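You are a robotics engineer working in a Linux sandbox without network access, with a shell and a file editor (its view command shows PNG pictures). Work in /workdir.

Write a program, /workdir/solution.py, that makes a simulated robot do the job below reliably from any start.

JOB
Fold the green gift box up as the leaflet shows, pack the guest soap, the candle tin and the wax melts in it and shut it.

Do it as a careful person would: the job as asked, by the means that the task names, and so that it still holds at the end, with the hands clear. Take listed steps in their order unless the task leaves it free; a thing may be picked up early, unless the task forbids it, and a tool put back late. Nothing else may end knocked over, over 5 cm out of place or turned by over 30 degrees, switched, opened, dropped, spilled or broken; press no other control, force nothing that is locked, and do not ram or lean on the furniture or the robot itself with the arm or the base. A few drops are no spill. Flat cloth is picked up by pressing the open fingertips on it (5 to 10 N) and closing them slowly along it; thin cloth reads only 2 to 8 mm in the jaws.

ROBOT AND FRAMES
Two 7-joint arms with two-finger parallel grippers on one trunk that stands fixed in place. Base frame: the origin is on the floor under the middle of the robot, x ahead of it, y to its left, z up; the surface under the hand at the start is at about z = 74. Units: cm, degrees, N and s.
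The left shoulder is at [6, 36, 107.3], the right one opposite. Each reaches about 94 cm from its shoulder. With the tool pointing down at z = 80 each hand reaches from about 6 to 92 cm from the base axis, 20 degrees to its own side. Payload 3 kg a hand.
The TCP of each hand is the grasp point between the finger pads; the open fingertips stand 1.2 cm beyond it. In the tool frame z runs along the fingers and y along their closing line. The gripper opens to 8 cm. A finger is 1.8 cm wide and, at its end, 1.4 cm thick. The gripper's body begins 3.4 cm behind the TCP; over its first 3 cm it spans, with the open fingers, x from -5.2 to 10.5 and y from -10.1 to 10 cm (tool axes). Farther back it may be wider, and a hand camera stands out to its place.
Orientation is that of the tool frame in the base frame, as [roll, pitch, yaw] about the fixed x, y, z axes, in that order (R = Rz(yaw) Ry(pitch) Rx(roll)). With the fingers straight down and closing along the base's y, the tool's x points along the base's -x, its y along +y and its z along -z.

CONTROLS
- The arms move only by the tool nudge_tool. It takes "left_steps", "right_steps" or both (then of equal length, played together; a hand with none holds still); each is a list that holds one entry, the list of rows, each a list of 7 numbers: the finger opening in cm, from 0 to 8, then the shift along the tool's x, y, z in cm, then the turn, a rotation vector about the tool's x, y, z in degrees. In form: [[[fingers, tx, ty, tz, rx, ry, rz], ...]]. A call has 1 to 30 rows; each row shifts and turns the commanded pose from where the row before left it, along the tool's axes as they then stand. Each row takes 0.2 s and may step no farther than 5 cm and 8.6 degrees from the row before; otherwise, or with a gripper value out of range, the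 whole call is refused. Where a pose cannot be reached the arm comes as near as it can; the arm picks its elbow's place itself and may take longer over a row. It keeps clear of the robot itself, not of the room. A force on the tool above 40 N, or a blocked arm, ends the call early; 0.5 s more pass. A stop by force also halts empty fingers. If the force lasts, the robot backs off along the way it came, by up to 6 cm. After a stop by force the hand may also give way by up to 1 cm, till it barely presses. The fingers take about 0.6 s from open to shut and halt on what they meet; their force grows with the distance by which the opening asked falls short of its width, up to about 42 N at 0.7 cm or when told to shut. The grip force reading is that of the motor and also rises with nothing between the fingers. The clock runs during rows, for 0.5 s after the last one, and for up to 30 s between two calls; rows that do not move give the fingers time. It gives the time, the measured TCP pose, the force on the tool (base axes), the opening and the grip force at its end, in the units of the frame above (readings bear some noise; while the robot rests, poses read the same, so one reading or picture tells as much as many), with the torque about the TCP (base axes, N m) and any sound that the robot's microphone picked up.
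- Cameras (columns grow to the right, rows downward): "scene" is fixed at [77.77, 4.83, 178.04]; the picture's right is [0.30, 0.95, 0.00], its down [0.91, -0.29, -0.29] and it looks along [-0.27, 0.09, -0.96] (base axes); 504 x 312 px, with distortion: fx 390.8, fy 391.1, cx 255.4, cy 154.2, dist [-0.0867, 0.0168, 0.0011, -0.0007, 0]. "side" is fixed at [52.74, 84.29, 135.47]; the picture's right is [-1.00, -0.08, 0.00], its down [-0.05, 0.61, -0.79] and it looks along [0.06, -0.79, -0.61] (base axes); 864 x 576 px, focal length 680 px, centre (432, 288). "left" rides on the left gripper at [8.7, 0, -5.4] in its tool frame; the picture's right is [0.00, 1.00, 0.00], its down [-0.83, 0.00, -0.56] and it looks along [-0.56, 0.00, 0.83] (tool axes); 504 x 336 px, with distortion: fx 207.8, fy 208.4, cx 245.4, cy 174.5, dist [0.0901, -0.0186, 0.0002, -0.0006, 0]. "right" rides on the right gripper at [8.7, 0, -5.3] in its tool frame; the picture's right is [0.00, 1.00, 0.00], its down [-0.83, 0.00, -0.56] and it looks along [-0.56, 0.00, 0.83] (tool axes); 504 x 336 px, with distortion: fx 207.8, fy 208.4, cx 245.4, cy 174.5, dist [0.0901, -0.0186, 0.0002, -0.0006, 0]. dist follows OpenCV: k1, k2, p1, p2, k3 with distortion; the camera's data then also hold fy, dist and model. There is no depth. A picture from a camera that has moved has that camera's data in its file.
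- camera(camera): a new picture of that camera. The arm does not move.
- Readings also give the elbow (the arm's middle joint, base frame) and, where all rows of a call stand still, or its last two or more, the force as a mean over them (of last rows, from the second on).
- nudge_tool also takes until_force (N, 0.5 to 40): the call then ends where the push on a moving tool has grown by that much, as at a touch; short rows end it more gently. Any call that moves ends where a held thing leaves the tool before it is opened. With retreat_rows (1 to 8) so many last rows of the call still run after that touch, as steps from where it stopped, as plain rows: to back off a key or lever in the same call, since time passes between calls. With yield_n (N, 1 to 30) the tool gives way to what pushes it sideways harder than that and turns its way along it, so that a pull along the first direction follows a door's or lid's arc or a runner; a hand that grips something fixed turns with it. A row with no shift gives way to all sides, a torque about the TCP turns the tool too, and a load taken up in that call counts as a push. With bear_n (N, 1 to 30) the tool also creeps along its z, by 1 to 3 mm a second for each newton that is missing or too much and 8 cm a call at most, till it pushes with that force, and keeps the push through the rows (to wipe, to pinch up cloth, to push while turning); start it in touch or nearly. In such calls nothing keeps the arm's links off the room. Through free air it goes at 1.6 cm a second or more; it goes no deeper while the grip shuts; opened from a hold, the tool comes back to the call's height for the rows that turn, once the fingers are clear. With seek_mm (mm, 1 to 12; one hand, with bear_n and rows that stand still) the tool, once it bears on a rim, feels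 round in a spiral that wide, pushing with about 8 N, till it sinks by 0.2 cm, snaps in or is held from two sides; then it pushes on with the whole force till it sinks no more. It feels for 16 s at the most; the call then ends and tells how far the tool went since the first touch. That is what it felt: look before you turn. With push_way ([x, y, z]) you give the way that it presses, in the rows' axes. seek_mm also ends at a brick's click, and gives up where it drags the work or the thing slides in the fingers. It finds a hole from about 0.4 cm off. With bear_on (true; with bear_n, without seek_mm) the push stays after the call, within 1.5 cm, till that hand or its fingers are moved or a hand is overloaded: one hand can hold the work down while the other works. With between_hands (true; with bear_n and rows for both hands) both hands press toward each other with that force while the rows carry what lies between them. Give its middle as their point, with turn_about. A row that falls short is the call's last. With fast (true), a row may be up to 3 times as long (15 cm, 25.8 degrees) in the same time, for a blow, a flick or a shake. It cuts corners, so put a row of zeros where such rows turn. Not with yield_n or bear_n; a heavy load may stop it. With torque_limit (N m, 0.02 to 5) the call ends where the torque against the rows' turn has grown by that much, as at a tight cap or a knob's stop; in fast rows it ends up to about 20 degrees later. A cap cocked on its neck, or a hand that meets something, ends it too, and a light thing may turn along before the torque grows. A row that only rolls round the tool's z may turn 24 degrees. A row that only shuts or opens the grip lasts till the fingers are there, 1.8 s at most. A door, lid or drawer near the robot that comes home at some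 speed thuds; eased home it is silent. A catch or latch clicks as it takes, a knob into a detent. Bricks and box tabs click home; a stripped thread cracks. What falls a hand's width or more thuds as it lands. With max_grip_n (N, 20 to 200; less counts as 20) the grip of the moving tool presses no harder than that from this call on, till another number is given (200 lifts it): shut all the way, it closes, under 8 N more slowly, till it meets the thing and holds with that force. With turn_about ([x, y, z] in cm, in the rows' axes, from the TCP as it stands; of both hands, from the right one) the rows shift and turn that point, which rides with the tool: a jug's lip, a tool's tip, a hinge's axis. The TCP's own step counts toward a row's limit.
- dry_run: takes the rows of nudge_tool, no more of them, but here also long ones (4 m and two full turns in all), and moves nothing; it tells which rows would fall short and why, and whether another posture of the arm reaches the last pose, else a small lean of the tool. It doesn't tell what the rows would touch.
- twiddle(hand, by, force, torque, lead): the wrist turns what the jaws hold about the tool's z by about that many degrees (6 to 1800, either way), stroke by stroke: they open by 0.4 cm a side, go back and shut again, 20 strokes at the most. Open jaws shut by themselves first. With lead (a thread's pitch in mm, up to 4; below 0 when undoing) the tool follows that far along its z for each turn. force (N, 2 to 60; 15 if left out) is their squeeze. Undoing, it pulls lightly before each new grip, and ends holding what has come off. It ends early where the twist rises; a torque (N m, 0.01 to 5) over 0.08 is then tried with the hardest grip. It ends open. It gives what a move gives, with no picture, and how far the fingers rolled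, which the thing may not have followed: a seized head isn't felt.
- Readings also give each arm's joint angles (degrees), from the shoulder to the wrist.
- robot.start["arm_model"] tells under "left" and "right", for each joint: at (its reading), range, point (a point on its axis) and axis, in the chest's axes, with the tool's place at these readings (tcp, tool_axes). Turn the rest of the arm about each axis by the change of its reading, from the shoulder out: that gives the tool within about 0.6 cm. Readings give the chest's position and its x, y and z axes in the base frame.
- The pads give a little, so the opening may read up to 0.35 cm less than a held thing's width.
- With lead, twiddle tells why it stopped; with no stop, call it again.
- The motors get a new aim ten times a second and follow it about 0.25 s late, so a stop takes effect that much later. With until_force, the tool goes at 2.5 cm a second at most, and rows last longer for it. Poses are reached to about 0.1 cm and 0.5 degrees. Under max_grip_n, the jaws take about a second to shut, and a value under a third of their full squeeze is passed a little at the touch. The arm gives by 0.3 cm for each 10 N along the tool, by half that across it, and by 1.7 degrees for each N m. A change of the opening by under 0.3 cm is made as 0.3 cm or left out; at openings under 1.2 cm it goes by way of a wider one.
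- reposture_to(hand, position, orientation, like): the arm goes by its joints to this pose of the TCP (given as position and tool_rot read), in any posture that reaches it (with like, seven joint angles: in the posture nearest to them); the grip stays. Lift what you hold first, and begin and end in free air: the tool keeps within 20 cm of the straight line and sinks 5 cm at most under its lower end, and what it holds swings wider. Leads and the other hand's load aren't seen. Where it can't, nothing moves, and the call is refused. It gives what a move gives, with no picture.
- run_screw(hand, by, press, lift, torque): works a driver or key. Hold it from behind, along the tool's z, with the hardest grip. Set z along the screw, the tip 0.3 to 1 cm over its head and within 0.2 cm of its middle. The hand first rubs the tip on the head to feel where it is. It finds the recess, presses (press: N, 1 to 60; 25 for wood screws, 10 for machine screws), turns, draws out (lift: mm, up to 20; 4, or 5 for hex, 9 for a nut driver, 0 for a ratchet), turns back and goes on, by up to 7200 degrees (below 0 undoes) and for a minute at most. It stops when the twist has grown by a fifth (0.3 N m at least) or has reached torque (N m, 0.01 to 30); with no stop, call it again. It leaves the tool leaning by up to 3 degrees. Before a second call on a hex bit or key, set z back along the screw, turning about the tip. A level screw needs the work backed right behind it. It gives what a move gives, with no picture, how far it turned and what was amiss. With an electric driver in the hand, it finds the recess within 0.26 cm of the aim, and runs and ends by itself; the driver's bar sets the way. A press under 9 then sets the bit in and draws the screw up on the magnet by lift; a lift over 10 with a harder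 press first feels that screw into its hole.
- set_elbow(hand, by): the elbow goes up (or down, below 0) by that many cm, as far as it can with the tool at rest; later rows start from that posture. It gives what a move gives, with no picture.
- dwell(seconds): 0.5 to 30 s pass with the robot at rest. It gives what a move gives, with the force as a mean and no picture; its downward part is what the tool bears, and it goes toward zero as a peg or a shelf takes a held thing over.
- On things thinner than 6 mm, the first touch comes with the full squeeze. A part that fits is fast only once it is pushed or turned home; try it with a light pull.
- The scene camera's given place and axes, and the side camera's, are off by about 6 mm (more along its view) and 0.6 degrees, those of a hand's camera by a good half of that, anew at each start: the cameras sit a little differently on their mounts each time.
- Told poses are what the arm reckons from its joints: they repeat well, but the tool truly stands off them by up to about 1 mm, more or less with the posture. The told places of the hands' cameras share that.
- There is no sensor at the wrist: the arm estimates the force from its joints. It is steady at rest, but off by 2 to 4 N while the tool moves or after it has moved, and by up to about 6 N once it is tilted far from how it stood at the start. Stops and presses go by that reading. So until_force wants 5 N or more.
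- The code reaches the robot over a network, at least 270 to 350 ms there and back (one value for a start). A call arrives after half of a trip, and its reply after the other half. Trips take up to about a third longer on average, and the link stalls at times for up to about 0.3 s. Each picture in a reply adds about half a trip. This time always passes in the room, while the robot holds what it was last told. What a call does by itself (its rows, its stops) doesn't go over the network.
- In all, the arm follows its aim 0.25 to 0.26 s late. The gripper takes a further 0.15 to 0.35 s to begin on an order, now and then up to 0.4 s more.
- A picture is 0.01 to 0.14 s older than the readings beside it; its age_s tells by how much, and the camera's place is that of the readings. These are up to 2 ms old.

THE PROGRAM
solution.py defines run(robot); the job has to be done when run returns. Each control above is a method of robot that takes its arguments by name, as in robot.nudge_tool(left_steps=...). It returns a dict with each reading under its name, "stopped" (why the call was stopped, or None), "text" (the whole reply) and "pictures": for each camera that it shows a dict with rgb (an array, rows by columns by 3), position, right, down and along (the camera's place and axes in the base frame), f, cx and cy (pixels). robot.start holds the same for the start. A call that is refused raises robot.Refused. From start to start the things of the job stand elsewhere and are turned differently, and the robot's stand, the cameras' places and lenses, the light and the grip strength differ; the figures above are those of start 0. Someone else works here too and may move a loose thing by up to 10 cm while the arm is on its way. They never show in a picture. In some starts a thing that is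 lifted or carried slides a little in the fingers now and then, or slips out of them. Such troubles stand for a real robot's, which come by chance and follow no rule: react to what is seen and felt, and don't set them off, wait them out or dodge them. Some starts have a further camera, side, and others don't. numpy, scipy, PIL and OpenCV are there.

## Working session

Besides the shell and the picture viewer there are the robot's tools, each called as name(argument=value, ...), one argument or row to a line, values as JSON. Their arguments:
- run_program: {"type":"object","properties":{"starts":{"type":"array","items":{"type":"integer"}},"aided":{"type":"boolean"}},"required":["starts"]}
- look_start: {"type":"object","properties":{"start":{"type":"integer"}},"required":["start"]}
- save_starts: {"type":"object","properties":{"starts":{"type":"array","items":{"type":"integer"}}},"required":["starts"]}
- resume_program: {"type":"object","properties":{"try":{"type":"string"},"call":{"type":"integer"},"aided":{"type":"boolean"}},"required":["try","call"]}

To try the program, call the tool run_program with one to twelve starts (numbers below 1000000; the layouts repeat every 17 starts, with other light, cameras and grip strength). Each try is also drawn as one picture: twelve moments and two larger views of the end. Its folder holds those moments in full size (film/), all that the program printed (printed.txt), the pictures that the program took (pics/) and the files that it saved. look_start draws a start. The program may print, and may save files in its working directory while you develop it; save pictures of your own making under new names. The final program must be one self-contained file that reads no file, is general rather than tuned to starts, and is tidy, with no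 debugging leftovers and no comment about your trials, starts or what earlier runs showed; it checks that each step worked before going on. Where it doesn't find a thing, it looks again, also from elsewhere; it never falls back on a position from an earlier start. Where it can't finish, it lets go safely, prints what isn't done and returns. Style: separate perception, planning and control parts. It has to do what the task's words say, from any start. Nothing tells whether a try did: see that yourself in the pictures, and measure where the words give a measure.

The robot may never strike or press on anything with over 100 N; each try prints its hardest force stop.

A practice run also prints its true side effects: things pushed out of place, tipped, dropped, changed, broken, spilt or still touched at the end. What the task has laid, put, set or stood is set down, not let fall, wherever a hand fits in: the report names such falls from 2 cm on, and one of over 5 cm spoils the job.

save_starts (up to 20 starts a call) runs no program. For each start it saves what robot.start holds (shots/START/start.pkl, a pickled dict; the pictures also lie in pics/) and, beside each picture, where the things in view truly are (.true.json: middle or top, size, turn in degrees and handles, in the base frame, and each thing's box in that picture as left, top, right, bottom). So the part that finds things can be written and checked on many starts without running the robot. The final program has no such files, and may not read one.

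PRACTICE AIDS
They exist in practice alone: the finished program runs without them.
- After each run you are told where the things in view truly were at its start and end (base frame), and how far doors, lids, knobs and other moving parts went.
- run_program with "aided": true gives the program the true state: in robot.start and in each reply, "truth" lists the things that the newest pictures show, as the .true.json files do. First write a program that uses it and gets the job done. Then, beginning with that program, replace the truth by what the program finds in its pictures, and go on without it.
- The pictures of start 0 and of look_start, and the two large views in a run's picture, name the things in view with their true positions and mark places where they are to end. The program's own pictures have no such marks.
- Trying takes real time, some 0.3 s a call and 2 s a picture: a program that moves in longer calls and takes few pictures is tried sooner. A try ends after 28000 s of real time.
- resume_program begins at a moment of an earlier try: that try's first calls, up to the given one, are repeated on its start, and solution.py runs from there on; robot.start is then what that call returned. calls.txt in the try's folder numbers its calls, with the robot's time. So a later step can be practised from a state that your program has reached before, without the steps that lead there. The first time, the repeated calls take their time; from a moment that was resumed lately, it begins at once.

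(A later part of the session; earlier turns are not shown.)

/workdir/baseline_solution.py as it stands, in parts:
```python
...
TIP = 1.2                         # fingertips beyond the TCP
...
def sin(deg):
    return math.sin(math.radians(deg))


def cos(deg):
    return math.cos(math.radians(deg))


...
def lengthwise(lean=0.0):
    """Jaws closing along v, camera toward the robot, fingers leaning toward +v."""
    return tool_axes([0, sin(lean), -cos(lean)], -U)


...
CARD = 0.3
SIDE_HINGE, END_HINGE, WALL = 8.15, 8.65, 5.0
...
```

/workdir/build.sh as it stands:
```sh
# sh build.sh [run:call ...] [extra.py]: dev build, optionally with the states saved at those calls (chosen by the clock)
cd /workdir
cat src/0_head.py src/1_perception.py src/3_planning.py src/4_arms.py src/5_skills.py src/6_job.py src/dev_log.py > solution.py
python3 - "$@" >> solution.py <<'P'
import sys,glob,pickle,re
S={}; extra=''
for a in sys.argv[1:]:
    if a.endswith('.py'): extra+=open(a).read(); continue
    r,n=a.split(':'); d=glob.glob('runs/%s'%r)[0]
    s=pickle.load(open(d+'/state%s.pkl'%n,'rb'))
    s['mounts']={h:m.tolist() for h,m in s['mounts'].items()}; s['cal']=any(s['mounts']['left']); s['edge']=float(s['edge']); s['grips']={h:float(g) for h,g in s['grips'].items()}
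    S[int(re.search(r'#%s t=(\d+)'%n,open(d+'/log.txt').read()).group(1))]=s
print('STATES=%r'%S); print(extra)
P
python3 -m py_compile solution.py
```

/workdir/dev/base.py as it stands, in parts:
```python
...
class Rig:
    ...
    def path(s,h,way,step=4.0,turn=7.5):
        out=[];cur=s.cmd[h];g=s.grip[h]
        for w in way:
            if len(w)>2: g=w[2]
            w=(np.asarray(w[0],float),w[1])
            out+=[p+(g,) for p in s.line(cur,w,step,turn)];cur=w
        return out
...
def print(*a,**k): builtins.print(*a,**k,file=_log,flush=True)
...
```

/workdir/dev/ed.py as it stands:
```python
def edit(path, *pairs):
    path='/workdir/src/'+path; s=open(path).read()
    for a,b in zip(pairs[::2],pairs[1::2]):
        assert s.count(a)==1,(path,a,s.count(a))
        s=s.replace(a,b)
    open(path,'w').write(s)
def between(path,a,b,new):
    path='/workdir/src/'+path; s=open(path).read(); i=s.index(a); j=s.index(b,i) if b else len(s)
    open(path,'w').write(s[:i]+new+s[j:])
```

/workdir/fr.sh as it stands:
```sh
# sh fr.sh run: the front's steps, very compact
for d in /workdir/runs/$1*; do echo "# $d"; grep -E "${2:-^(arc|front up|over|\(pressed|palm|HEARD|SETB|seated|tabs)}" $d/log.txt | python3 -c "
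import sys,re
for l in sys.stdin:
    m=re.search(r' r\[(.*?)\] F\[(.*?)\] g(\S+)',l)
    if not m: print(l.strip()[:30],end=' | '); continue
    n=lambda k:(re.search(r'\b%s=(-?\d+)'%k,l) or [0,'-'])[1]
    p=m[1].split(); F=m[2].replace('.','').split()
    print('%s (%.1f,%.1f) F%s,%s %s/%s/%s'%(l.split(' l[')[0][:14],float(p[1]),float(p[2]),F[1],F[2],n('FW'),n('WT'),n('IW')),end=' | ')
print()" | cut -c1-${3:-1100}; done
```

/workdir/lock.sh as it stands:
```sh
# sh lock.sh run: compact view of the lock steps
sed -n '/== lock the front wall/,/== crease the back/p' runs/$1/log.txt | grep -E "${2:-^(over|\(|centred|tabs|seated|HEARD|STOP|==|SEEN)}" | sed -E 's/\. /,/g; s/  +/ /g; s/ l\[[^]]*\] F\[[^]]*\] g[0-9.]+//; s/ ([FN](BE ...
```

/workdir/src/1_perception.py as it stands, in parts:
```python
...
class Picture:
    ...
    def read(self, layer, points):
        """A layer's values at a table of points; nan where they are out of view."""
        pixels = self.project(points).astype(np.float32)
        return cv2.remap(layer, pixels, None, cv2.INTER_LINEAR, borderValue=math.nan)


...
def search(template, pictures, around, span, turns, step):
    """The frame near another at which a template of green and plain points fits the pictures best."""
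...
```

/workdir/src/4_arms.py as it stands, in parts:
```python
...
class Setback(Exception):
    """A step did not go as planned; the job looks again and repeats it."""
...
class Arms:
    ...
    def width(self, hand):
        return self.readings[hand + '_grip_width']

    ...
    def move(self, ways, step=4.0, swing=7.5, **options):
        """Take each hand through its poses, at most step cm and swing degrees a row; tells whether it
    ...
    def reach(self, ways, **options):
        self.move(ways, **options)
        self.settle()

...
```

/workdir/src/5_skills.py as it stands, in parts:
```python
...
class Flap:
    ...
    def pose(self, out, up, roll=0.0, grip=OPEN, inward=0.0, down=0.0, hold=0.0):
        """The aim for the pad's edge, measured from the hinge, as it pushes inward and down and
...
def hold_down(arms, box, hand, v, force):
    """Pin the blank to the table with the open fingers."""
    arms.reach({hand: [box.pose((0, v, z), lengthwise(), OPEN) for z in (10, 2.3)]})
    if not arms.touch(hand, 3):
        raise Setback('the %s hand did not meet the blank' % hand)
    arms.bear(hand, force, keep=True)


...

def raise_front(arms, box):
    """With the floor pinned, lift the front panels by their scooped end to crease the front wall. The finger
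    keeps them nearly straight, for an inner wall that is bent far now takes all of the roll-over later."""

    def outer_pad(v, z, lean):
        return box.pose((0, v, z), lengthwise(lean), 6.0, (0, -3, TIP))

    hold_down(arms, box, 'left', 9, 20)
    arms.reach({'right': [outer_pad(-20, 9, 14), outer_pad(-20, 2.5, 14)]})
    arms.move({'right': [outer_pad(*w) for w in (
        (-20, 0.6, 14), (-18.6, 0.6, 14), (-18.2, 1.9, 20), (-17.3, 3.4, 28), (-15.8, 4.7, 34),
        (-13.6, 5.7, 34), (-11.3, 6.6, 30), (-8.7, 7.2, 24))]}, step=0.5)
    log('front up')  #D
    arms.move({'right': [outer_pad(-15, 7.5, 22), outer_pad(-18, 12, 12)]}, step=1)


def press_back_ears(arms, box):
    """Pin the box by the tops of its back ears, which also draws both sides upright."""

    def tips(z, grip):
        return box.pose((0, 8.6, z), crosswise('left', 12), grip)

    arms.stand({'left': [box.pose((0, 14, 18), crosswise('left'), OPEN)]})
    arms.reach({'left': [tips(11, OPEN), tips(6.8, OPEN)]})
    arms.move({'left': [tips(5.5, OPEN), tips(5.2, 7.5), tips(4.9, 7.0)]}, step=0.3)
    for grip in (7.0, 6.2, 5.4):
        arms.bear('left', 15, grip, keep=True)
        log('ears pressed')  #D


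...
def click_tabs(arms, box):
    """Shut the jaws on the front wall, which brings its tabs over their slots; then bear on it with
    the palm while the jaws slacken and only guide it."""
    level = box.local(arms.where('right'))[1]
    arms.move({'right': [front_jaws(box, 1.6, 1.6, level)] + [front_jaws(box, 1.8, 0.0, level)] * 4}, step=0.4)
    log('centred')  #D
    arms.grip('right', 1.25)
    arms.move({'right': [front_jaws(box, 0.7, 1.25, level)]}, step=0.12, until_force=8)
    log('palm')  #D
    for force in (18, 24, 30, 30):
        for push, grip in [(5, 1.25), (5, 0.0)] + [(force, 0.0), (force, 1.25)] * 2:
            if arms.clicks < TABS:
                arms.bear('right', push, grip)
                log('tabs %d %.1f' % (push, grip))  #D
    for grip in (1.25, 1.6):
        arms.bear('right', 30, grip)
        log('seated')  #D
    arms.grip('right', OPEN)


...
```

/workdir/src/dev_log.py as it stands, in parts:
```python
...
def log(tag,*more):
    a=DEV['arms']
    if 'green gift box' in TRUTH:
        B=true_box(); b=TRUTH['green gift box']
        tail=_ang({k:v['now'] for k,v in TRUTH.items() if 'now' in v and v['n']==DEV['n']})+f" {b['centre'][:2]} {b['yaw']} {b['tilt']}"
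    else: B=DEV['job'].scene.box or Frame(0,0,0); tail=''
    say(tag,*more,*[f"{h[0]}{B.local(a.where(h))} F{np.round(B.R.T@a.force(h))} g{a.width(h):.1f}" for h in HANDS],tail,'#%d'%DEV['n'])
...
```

resume_program(
  try="113_start1",
  call=185,
  aided=true,
)

```text
start 1: the program ran to its end; ended at 485 s after 51 calls; force stops 0; side effects: none; picture: runs/120_start1/film.png
truly, at the start (base frame, cm): green gift box middle [57.3, 4.2, 74.1], turned -13.0 degrees; guest soap middle [42.4, -15.7, 75.1], turned 46.0 degrees; green gift box inside top [57.3, 4.3, 74.3], turned -13.0 degrees; candle tin middle [71.3, -14.5, 75.1], turned -150.0 degrees; wax melts middle [74.8, -27.8, 75.0], turned -30.0 degrees; green gift box back wall middle [59.9, 15.0, 74.1], turned to -0.0 degrees (shut 90.0, open 0.0); green gift box left back ear middle [49.5, 17.4, 74.1], turned to 0.0 degrees (shut 90.0, open 0.0); green gift box inner wall middle [53.4, -12.2, 74.1], turned to 0.0 degrees (shut 90.0, open 0.0); green gift box lid middle [62.3, 25.4, 74.1], turned to 0.0 degrees (shut 90.0, open 0.0); green gift box left side middle [46.9, 6.6, 74.1], turned to 0.0 degrees (shut 90.0, open 0.0); green gift box left lid wing middle [53.0, 27.9, 74.1], turned to 0.0 degrees (shut 90.0, open 0.0); green gift box wall top middle [54.1, -9.5, 74.1], turned to -0.0 degrees (shut 90.0, open 0.0); green gift box right back ear middle [70.2, 12.5, 74.1], turned to 0.0 degrees (shut 90.0, open 0.0); green gift box front wall middle [54.7, -6.7, 74.1], turned to -0.0 degrees (shut 90.0, open 0.0); green gift box right lid wing middle [71.8, 23.5, 74.1], turned to 0.0 degrees (shut 90.0, open 0.0); green gift box left front ear middle [44.3, -4.3, 74.1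], turned to -0.0 degrees (shut 90.0, open 0.0)
truly, at the end (base frame, cm): green gift box middle [51.9, 5.3, 74.2], turned -3.0 degrees; guest soap middle [42.3, -23.9, 75.1], turned 47.0 degrees; green gift box inside top [51.9, 5.4, 74.3], turned -3.0 degrees; candle tin middle [71.3, -14.5, 75.1], turned -150.0 degrees; wax melts middle [74.8, -27.8, 75.0], turned -30.0 degrees; green gift box wall top middle [51.4, -3.1, 79.2], turned to 89.9 degrees (shut 90.0, open 0.0); green gift box right front ear middle [56.7, -3.4, 76.7], turned to 89.6 degrees (shut 90.0, open 0.0); green gift box front wall middle [51.4, -3.4, 76.7], turned to 89.4 degrees (shut 90.0, open 0.0); green gift box inner wall middle [51.4, -2.7, 76.7], turned to 89.3 degrees (shut 90.0, open 0.0); green gift box right lid wing middle [62.7, 26.8, 74.7], turned to 16.7 degrees (shut 90.0, open 0.0); green gift box lid middle [53.2, 27.1, 74.1], turned to 0.0 degrees (shut 90.0, open 0.0); green gift box left front ear middle [46.2, -2.8, 76.7], turned to 89.6 degrees (shut 90.0, open 0.0); green gift box right back ear middle [57.8, 13.4, 76.7], turned to 87.0 degrees (shut 90.0, open 0.0); green gift box right side middle [60.1, 4.8, 76.7], turned to 89.2 degrees (shut 90.0, open 0.0); green gift box lid flap middle [53.7, 37.1, 74.8], turned to 18.9 degrees (shut 90.0, open 0.0); green gift box back wall middle [52.5, 16.4, 74.2], turned to -0.0 degrees (shut 90.0, open 0.0)
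truly, parts that move: green gift box back wall turns from 90 (shut) to 0 (open) degrees: -0 at the start, -0 to 2 on the way, -0 at the end; green gift box left back ear turns from 90 (shut) to 0 (open) degrees: 0 at the start, 0 to 92.8 on the way, 90.8 at the end; green gift box inner wall turns from 90 (shut) to 0 (open) degrees: 0 at the start, 0 to 106.3 on the way, 89.3 at the end; green gift box lid turns from 90 (shut) to 0 (open) degrees: 0 at the start, -0.1 to 0 on the way, 0 at the end; green gift box left side turns from 90 (shut) to 0 (open) degrees: 0 at the start, 0 to 91.5 on the way, 89.2 at the end; green gift box left lid wing turns from 90 (shut) to 0 (open) degrees: 0 at the start, 0 to 16.8 on the way, 16.8 at the end; green gift box wall top turns from 90 (shut) to 0 (open) degrees: -0 at the start, -0 to 97.7 on the way, 89.9 at the end; green gift box right back ear turns from 90 (shut) to 0 (open) degrees: 0 at the start, 0 to 89.6 on the way, 87 at the end
The box is folded, packed and shut.
```

```bash
cd /workdir && sh fr.sh 120 '^(arc|front up|over|\(pressed|centred|palm|HEARD|SETB|seated|tabs)' 1500
```

```text
# /workdir/runs/120_start1
arc (-15.6,1.4) F-5,2 -/-/21 | arc (-13.2,5.7) F-2,-0 15/9/39 | arc (-8.8,8.7) F-3,2 46/12/44 | arc (-15.8,5.2) F0,1 19/1/22 | arc (-12.8,5.3) F1,1 25/2/23 | arc (-11.5,7.0) F0,0 38/2/24 | arc (-9.9,8.2) F-1,2 51/5/28 | arc (-8.0,9.1) F-1,2 67/5/28 | arc (-6.0,9.3) F-1,2 82/5/29 | front up (-15.2,12.7) F1,1 39/1/22 | over (-10.0,5.8) F-4,2 91/19/44 | (pressed (-9.5,3.8) F1,9 90/84/39 | centred (-7.8,1.8) F2,2 89/80/88 | palm (-8.0,1.3) F1,3 90/75/94 | tabs 5 1.2 (-8.0,1.3) F0,4 90/74/95 | tabs 5 0.0 (-8.4,1.3) F1,4 90/74/106 | tabs 18 0.0 (-8.4,1.2) F-3,18 90/74/106 | HEARD click, click #43 | tabs 18 1.2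 (-8.1,0.7) F-2,19 90/85/94 | seated (-8.1,0.7) F-5,31 90/89/90 | seated (-8.1,0.7) F-4,30 91/89/90 | 
```

resume_program(
  try="097_start14",
  call=213,
  aided=true,
)

```text
start 14: the program ran to its end; ended at 556 s after 49 calls; force stops 0; side effects: none; picture: runs/121_start14/film.png
truly, at the start (base frame, cm): green gift box middle [57.9, -1.8, 74.1], turned 8.0 degrees; guest soap middle [73.3, -24.1, 75.1], turned -170.0 degrees; green gift box inside top [57.9, -1.6, 74.3], turned 8.0 degrees; candle tin middle [46.3, -23.3, 75.1], turned -152.0 degrees; wax melts middle [58.0, -31.9, 75.0], turned 76.0 degrees; green gift box left back ear middle [45.9, 7.8, 74.1], turned to 0.0 degrees (shut 90.0, open 0.0); green gift box left side middle [47.4, -3.2, 74.1], turned to -0.0 degrees (shut 90.0, open 0.0); green gift box back wall middle [56.4, 9.3, 74.1], turned to -0.0 degrees (shut 90.0, open 0.0); green gift box left lid wing middle [45.4, 18.9, 74.1], turned to 0.0 degrees (shut 90.0, open 0.0); green gift box left front ear middle [48.9, -14.4, 74.1], turned to -0.0 degrees (shut 90.0, open 0.0); green gift box lid middle [55.0, 19.8, 74.1], turned to 0.0 degrees (shut 90.0, open 0.0); green gift box inner wall middle [60.2, -18.4, 74.1], turned to 0.0 degrees (shut 90.0, open 0.0); green gift box wall top middle [59.8, -15.7, 74.1], turned to -0.0 degrees (shut 90.0, open 0.0); green gift box right back ear middle [67.0, 10.7, 74.1], turned to 0.0 degrees (shut 90.0, open 0.0); green gift box front wall middle [59.4, -12.9, 74.1], turned to -0.0 degrees (shut 90.0, open 0.0); green gift box right side middle [68.5, -0.3, 74.1], turned to -0.0 degrees (shut 90.0, open 0.0)
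truly, at the end (base frame, cm): green gift box middle [51.1, 4.8, 74.2], turned 3.0 degrees; guest soap middle [73.3, -24.1, 75.1], turned -170.0 degrees; green gift box inside top [51.1, 5.0, 74.3], turned 3.0 degrees; candle tin middle [42.5, -27.2, 75.1], turned -152.0 degrees; wax melts middle [58.0, -31.9, 75.0], turned 76.0 degrees; green gift box wall top middle [51.5, -3.5, 79.2], turned to 90.0 degrees (shut 90.0, open 0.0); green gift box right lid wing middle [57.6, 27.3, 76.1], turned to 90.3 degrees (shut 90.0, open 0.0); green gift box right front ear middle [56.8, -3.2, 76.7], turned to 89.6 degrees (shut 90.0, open 0.0); green gift box front wall middle [51.5, -3.9, 76.7], turned to 89.4 degrees (shut 90.0, open 0.0); green gift box inner wall middle [51.5, -3.1, 76.7], turned to 89.2 degrees (shut 90.0, open 0.0); green gift box lid middle [50.0, 26.6, 74.1], turned to 0.0 degrees (shut 90.0, open 0.0); green gift box left front ear middle [46.3, -3.8, 76.7], turned to 89.6 degrees (shut 90.0, open 0.0); green gift box right back ear middle [56.0, 13.5, 76.7], turned to 87.8 degrees (shut 90.0, open 0.0); green gift box right side middle [59.3, 5.2, 76.7], turned to 89.3 degrees (shut 90.0, open 0.0); green gift box left lid wing middle [42.3, 26.5, 76.1], turned to 90.4 degrees (shut 90.0, open 0.0); green gift box lid flap middle [49.5, 36.7, 74.8], turned to 19.5 degrees (shut 90.0, open 0.0)
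truly, parts that move: green gift box left back ear turns from 90 (shut) to 0 (open) degrees: 0 at the start, -8.7 to 167.9 on the way, 87.6 at the end; green gift box left side turns from 90 (shut) to 0 (open) degrees: -0 at the start, -0 to 141.2 on the way, 89.3 at the end; green gift box back wall turns from 90 (shut) to 0 (open) degrees: -0 at the start, -0.6 to 1.2 on the way, -0 at the end; green gift box left lid wing turns from 90 (shut) to 0 (open) degrees: 0 at the start, 0 to 165.4 on the way, 90.4 at the end; green gift box left front ear turns from 90 (shut) to 0 (open) degrees: -0 at the start, -8.6 to 166.7 on the way, 89.6 at the end; green gift box lid turns from 90 (shut) to 0 (open) degrees: 0 at the start, -0.4 to 0.1 on the way, 0 at the end; green gift box inner wall turns from 90 (shut) to 0 (open) degrees: 0 at the start, 0 to 106.3 on the way, 89.2 at the end; green gift box wall top turns from 90 (shut) to 0 (open) degrees: -0 at the start, -0 to 96.9 on the way, 90 at the end
The box is folded, packed and shut.
```

resume_program(
  try="113_start7",
  call=198,
  aided=true,
)

```text
start 7: the program ran to its end; ended at 518 s after 51 calls; force stops 0; side effects: none; picture: runs/122_start7/film.png
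truly, at the start (base frame, cm): green gift box middle [60.3, 12.1, 74.1], turned 7.0 degrees; guest soap middle [62.8, -20.6, 75.1], turned 101.0 degrees; green gift box inside top [60.3, 12.3, 74.3], turned 7.0 degrees; candle tin middle [75.5, -21.7, 75.1], turned 33.0 degrees; wax melts middle [78.4, -7.5, 75.0], turned -159.0 degrees; green gift box left back ear middle [48.4, 21.9, 74.1], turned to 0.0 degrees (shut 90.0, open 0.0); green gift box back wall middle [59.0, 23.2, 74.1], turned to -0.0 degrees (shut 90.0, open 0.0); green gift box left side middle [49.7, 10.9, 74.1], turned to -0.0 degrees (shut 90.0, open 0.0); green gift box left lid wing middle [48.1, 33.0, 74.1], turned to 0.0 degrees (shut 90.0, open 0.0); green gift box lid middle [57.7, 33.8, 74.1], turned to 0.0 degrees (shut 90.0, open 0.0); green gift box right back ear middle [69.6, 24.4, 74.1], turned to 0.0 degrees (shut 90.0, open 0.0); green gift box left front ear middle [51.0, -0.3, 74.1], turned to -0.0 degrees (shut 90.0, open 0.0); green gift box right side middle [70.9, 13.4, 74.1], turned to -0.0 degrees (shut 90.0, open 0.0); green gift box front wall middle [61.6, 1.0, 74.1], turned to -0.0 degrees (shut 90.0, open 0.0); green gift box inner wall middle [62.3, -4.6, 74.1], turned to 0.0 degrees (shut 90.0, open 0.0); green gift box right lid wing middle [67.3, 35.3, 74.1], turned to 0.0 degrees (shut 90.0, open 0.0)
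truly, at the end (base frame, cm): green gift box middle [55.1, 7.0, 74.2], turned 2.0 degrees; guest soap middle [60.5, -24.8, 75.1], turned 101.0 degrees; green gift box inside top [55.1, 7.1, 74.3], turned 2.0 degrees; candle tin middle [75.5, -21.7, 75.1], turned 33.0 degrees; wax melts middle [49.5, -22.9, 75.0], turned -160.0 degrees; green gift box wall top middle [55.4, -1.4, 79.2], turned to 89.7 degrees (shut 90.0, open 0.0); green gift box right front ear middle [60.6, -1.2, 76.7], turned to 89.6 degrees (shut 90.0, open 0.0); green gift box front wall middle [55.4, -1.7, 76.7], turned to 89.4 degrees (shut 90.0, open 0.0); green gift box inner wall middle [55.4, -1.0, 76.7], turned to 89.5 degrees (shut 90.0, open 0.0); green gift box right lid wing middle [63.8, 29.5, 74.7], turned to 17.4 degrees (shut 90.0, open 0.0); green gift box lid middle [54.2, 28.8, 74.1], turned to 0.0 degrees (shut 90.0, open 0.0); green gift box left front ear middle [50.1, -1.6, 76.7], turned to 89.6 degrees (shut 90.0, open 0.0); green gift box right back ear middle [60.1, 15.5, 76.7], turned to 90.0 degrees (shut 90.0, open 0.0); green gift box right side middle [63.2, 7.3, 76.7], turned to 89.2 degrees (shut 90.0, open 0.0); green gift box lid flap middle [53.9, 38.8, 74.8], turned to 18.4 degrees (shut 90.0, open 0.0); green gift box back wall middle [54.6, 18.1, 74.2], turned to -0.0 degrees (shut 90.0, open 0.0)
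truly, parts that move: green gift box left back ear turns from 90 (shut) to 0 (open) degrees: 0 at the start, 0 to 91.7 on the way, 88.5 at the end; green gift box back wall turns from 90 (shut) to 0 (open) degrees: -0 at the start, -0.6 to 0.5 on the way, -0 at the end; green gift box left side turns from 90 (shut) to 0 (open) degrees: -0 at the start, -0 to 89.2 on the way, 89.2 at the end; green gift box left lid wing turns from 90 (shut) to 0 (open) degrees: 0 at the start, 0 to 16.5 on the way, 16.5 at the end; green gift box lid turns from 90 (shut) to 0 (open) degrees: 0 at the start, -0.4 to 0 on the way, 0 at the end; green gift box right back ear turns from 90 (shut) to 0 (open) degrees: 0 at the start, 0 to 92.6 on the way, 90 at the end; green gift box left front ear turns from 90 (shut) to 0 (open) degrees: -0 at the start, -0 to 93.5 on the way, 89.6 at the end; green gift box right side turns from 90 (shut) to 0 (open) degrees: -0 at the start, -0 to 89.2 on the way, 89.2 at the end
The box is folded, packed and shut.
```

```bash
cd /workdir && sh fr.sh 121 '^(arc|front up|over|\(pressed|centred|palm|HEARD|SETB|seated|tabs)' 1500;  sh fr.sh 122 '^(arc|front up|over|\(pressed|centred|palm|HEARD|SETB|seated|tabs)' 1500; grep -E '^\((-|pr)' runs/120_start1/log.txt runs/121*/log.txt runs/122*/log.txt | sed -E 's/.*txt://; s/ l\[[^]]*\] F\[[^]]*\] g[0-9.]+//; s/ ([FN](BE|FE|w|S)|F|L|BW)=-?[0-9]+//g; s/  +/ /g' | cut -c1-100
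```

```text
# /workdir/runs/121_start14
arc (-15.6,1.4) F-5,2 -/1/22 | arc (-13.1,5.6) F-1,-1 17/9/38 | arc (-8.7,8.7) F-1,2 49/11/43 | arc (-15.7,5.1) F2,1 21/1/22 | arc (-12.6,5.2) F2,1 26/1/22 | arc (-11.3,6.9) F0,1 39/3/24 | arc (-9.7,8.2) F0,0 54/4/27 | arc (-7.8,9.0) F1,0 70/4/28 | arc (-5.7,9.2) F1,1 86/4/28 | front up (-15.0,12.7) F2,1 41/1/22 | over (-9.7,5.8) F-3,3 91/20/45 | (pressed (-9.2,3.8) F2,7 91/79/42 | centred (-8.3,1.7) F0,1 90/74/106 | palm (-8.2,0.8) F0,5 90/80/99 | HEARD click, click #41 | tabs 5 1.2 (-8.2,0.8) F0,5 90/80/99 | seated (-8.1,0.7) F-5,30 90/90/90 | seated (-8.0,0.7) F-3,30 90/90/89 | 
# /workdir/runs/122_start7
arc (-15.7,1.4) F-2,1 -/0/22 | arc (-13.3,5.7) F-2,0 16/8/38 | arc (-8.9,8.7) F-3,2 46/12/45 | arc (-15.9,5.2) F-0,0 20/1/23 | arc (-12.8,5.2) F-1,-1 25/2/23 | arc (-11.6,6.9) F-3,-2 38/2/25 | arc (-9.9,8.2) F-2,-1 52/4/28 | arc (-8.0,9.0) F-1,0 67/5/28 | arc (-5.9,9.2) F-1,2 84/5/29 | front up (-15.2,12.7) F1,0 40/1/23 | over (-9.9,5.6) F-5,1 91/19/46 | (pressed (-9.4,3.8) F2,8 91/76/47 | centred (-8.3,1.7) F1,-0 90/73/107 | palm (-8.2,0.9) F-1,2 90/70/108 | tabs 5 1.2 (-8.3,0.9) F1,5 90/70/108 | tabs 5 0.0 (-8.3,0.9) F0,4 90/73/107 | tabs 18 0.0 (-8.3,0.9) F-3,18 90/73/107 | HEARD click, click #43 | tabs 18 1.2 (-8.2,0.7) F-2,17 90/85/94 | seated (-8.1,0.6) F-5,29 90/89/90 | seated (-8.1,0.6) F-5,31 91/89/90 | 
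(pressed r[ 0.11 -9.49 3.79] F[1. 1. 9.] g5.3 FW=90 IW=39 WT=84 [51.9, 5.1] -4.0 0 #29
(-6.6, 4.1, 10, 3.4) r[-0. -8.18 3.94] F[1. 0. 4.] g3.5 FW=86 IW=37 WT=88 [51.9, 5.0] -4.0 0 #30
(-6.2, 3.9, 0, 2.8) r[-0.01 -7.59 3.96] F[ 1. -1. 5.] g2.8 FW=88 IW=38 WT=89 [51.9, 5.0] -4.0 0 #31
(-5.4, 3, 0, 3.5) r[ 0. -7.21 3.09] F[ 0. -0. 2.] g3.5 FW=88 IW=37 WT=95 [51.9, 5.0] -4.0 0 #32
(-5.4, 1.1, 0, 3.5) r[-0.01 -7.21 1.11] F[0. 2. 3.] g3.4 FW=89 IW=52 WT=98 [51.9, 5.0] -4.0 0 #33
(-6.4, 1.3, 0, 2.4) r[ 0.02 -7.59 1.24] F[1. 3. 1.] g2.5 FW=89 IW=62 WT=97 [51.9, 5.0] -4.0 0 #34
(-7.2, 1.6, 0, 1.6) r[ 0.02 -7.74 1.69] F[1. 5. 1.] g2.0 FW=89 IW=77 WT=87 [51.9, 4.9] -4.0 2 #35
(pressed r[ 0.18 -9.21 3.79] F[-1. 2. 7.] g5.3 FW=91 IW=42 WT=79 [51.2, 4.4] 2.0 0 #30
(-6.6, 4.1, 10, 3.4) r[ 0.16 -7.99 3.94] F[-1. 2. 4.] g3.5 FW=86 IW=40 WT=84 [51.2, 4.3] 2.0 0 #31
(-6.2, 3.9, 0, 2.8) r[ 0.19 -7.41 3.91] F[-3. 0. 2.] g2.9 FW=90 IW=40 WT=86 [51.2, 4.3] 2.0 0 #32
(-5.4, 3, 0, 3.5) r[ 0.33 -7.01 3.16] F[-0. -3. 4.] g3.6 FW=90 IW=39 WT=89 [51.2, 4.3] 2.0 0 #33
(-5.4, 1.1, 0, 3.5) r[ 0.35 -7.04 1.32] F[-0. -5. 6.] g3.6 FW=90 IW=49 WT=96 [51.2, 4.3] 2.0 0 #34
(-6.4, 1.3, 0, 2.4) r[ 0.31 -7.47 1.28] F[ 1. -3. 1.] g2.6 FW=90 IW=60 WT=97 [51.2, 4.3] 2.0 0 #35
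(-7.2, 1.6, 0, 1.6) r[ 0.26 -7.76 1.66] F[1. 1. 2.] g2.1 FW=89 IW=72 WT=90 [51.2, 4.4] 2.0 1 #36
(pressed r[ 0.11 -9.36 3.83] F[1. 2. 8.] g5.3 FW=91 IW=47 WT=76 [54.9, 6.6] 2.0 0 #29
(-6.6, 4.1, 10, 3.4) r[-0.04 -8.06 3.91] F[0. 1. 5.] g3.5 FW=87 IW=43 WT=82 [55.0, 6.5] 2.0 0 #30
(-6.2, 3.9, 0, 2.8) r[-0.06 -7.36 3.91] F[-1. -1. 5.] g2.8 FW=90 IW=44 WT=82 [55.0, 6.4] 2.0 0 #31
(-5.4, 3, 0, 3.5) r[-0.05 -7.12 3.03] F[-3. -3. 4.] g3.5 FW=90 IW=48 WT=84 [55.0, 6.6] 2.0 0 #32
(-5.4, 1.1, 0, 3.5) r[-0.06 -7.18 1.09] F[-0. 2. 3.] g3.5 FW=88 IW=61 WT=88 [55.0, 6.7] 2.0 0 #33
(-6.4, 1.3, 0, 2.4) r[-0.04 -7.7 1.18] F[-0. 2. -1.] g2.4 FW=89 IW=72 WT=89 [55.0, 6.8] 2.0 0 #34
(-7.2, 1.6, 0, 1.6) r[-0.03 -7.91 1.51] F[-0. 7. -1.] g1.8 FW=89 IW=89 WT=79 [55.0, 6.7] 2.0 1 #35
```

```bash
cd /workdir && python3 - <<'E'
import glob,re
rows=[]
for d in sorted(glob.glob('runs/09[5-9]*')+glob.glob('runs/1[0-9][0-9]*')):
    try: L=open(d+'/log.txt').read().split('\n')
    except: continue
    for i,l in enumerate(L):
        if l.startswith('centred'):
            g=re.search(r' r\[(.*?)\] F\[(.*?)\] g(\S+)',l)
            n=lambda k:(re.search(r'\b%s=(-?\d+)'%k,l) or [0,'-'])[1]
            j=i+1; cl=0; st=''
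            while j<len(L) and not L[j].startswith('=='):
                cl+=L[j].count('click') if L[j].startswith('HEARD') else 0
                if L[j].startswith('STOP'): st='STOP'
                j+=1
            rows.append('%s g%s %s/%s/%s c%d%s'%(d[5:].replace('_start','.'),g[3],n('FW'),n('WT'),n('IW'),cl,st))
print(' | '.join(rows))
E
```

```text
095.0 g0.9 90/73/107 c2 | 095.2 g1.7 90/78/88 c2 | 095.4 g0.9 90/74/107 c2 | 095.5 g0.9 90/73/107 c2 | 095.8 g0.9 90/73/107 c2 | 097.10 g0.9 90/73/107 c2 | 097.11 g0.9 90/73/107 c2 | 097.12 g0.9 90/73/107 c2 | 097.14 g0.9 91/55/124 c0STOP | 097.14 g0.9 90/58/121 c0STOP | 097.14 g0.9 90/58/121 c2 | 097.15 g2.0 90/85/78 c0 | 097.15 g0.9 90/76/104 c2 | 097.16 g1.7 90/78/88 c2 | 098.14 g1.0 90/69/109 c2 | 100.15 g1.9 89/80/87 c2 | 101.14 g1.0 90/70/109 c2 | 102.1 g1.5 89/74/98 c2 | 102.13 g0.9 90/73/107 c2 | 102.3 g0.9 90/73/107 c2 | 102.6 g0.9 90/74/106 c2 | 102.7 g0.9 90/74/106 c2 | 102.9 g1.0 90/70/108 c2 | 104.13 g1.0 90/70/109 c2 | 104.3 g0.9 90/74/107 c2 | 113.1 g2.8 91/13/140 c0 | 113.1 g1.0 91/52/125 c2 | 113.12 g1.0 90/70/109 c2 | 113.3 g1.0 90/70/109 c2 | 113.6 g0.9 90/74/106 c2 | 113.7 g0.9 90/73/107 c0STOP | 113.7 g0.9 90/73/107 c0STOP | 113.7 g0.9 90/72/108 c2 | 113.9 g1.0 90/70/108 c2 | 117.1 g2.6 59/5/109 c0 | 117.1 g3.0 90/6/143 c0STOP | 118.7 g1.0 -/1/149 c0STOP | 118.7 g0.0 10/8/92 c0STOP | 118.7 g0.0 9/8/92 c0STOP | 118.7 g0.0 9/8/92 c0STOP | 120.1 g1.8 89/80/88 c2 | 121.14 g0.9 90/74/106 c2 | 122.7 g0.9 90/73/107 c2
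```

```bash
cd /workdir && python3 - <<'E'
import sys; sys.path.insert(0,'dev')
from ed import *
s=open('src/5_skills.py').read()
a=s.index('def raise_front'); b=s.index('def press_back_ears')
s=s[:a]+'''def raise_front(arms, box):
    """With the floor pinned, crease the front wall in two strokes that spare the inner wall's crease: a wide one
    lifts the front panels by their scooped end, and one from nearer the hinge pushes them upright."""

    def outer_pad(v, z, lean=14):
        return box.pose((0, v, z), lengthwise(lean), 6.0, (0, -3, TIP))

    wide = [(-20, 0.6), (-18.3, 0.6), (-17.5, 2.7), (-16.1, 4.9), (-14, 6.7), (-11.7, 7.8), (-14.5, 6.7), (-19, 6)]
    near = [(-END_HINGE - 7.5 * cos(angle), CARD / 2 + 7.5 * sin(angle), 30) for angle in range(28, 93, 8)]
    hold_down(arms, box, 'left', 9, 20)
    arms.reach({'right': [outer_pad(-20, 9), outer_pad(-20, 2.5)]})
    arms.move({'right': [outer_pad(*place) for place in (*wide, (-18.5, 3.6, 30), *near)]}, step=0.5)
    log('front up')  #D
    arms.move({'right': [outer_pad(-15, 7.5, 22), outer_pad(-18, 12)]}, step=1)


'''+s[b:]
s=s.replace("""    log('centred')  #D
""","""    log('centred')  #D
    if not 2 * CARD < arms.width('right') < 2.3:
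        raise Setback('the inner wall has not gone down behind the front wall')
""")
open('src/5_skills.py','w').write(s)
E
sh build.sh
```

```text
(no output)
```

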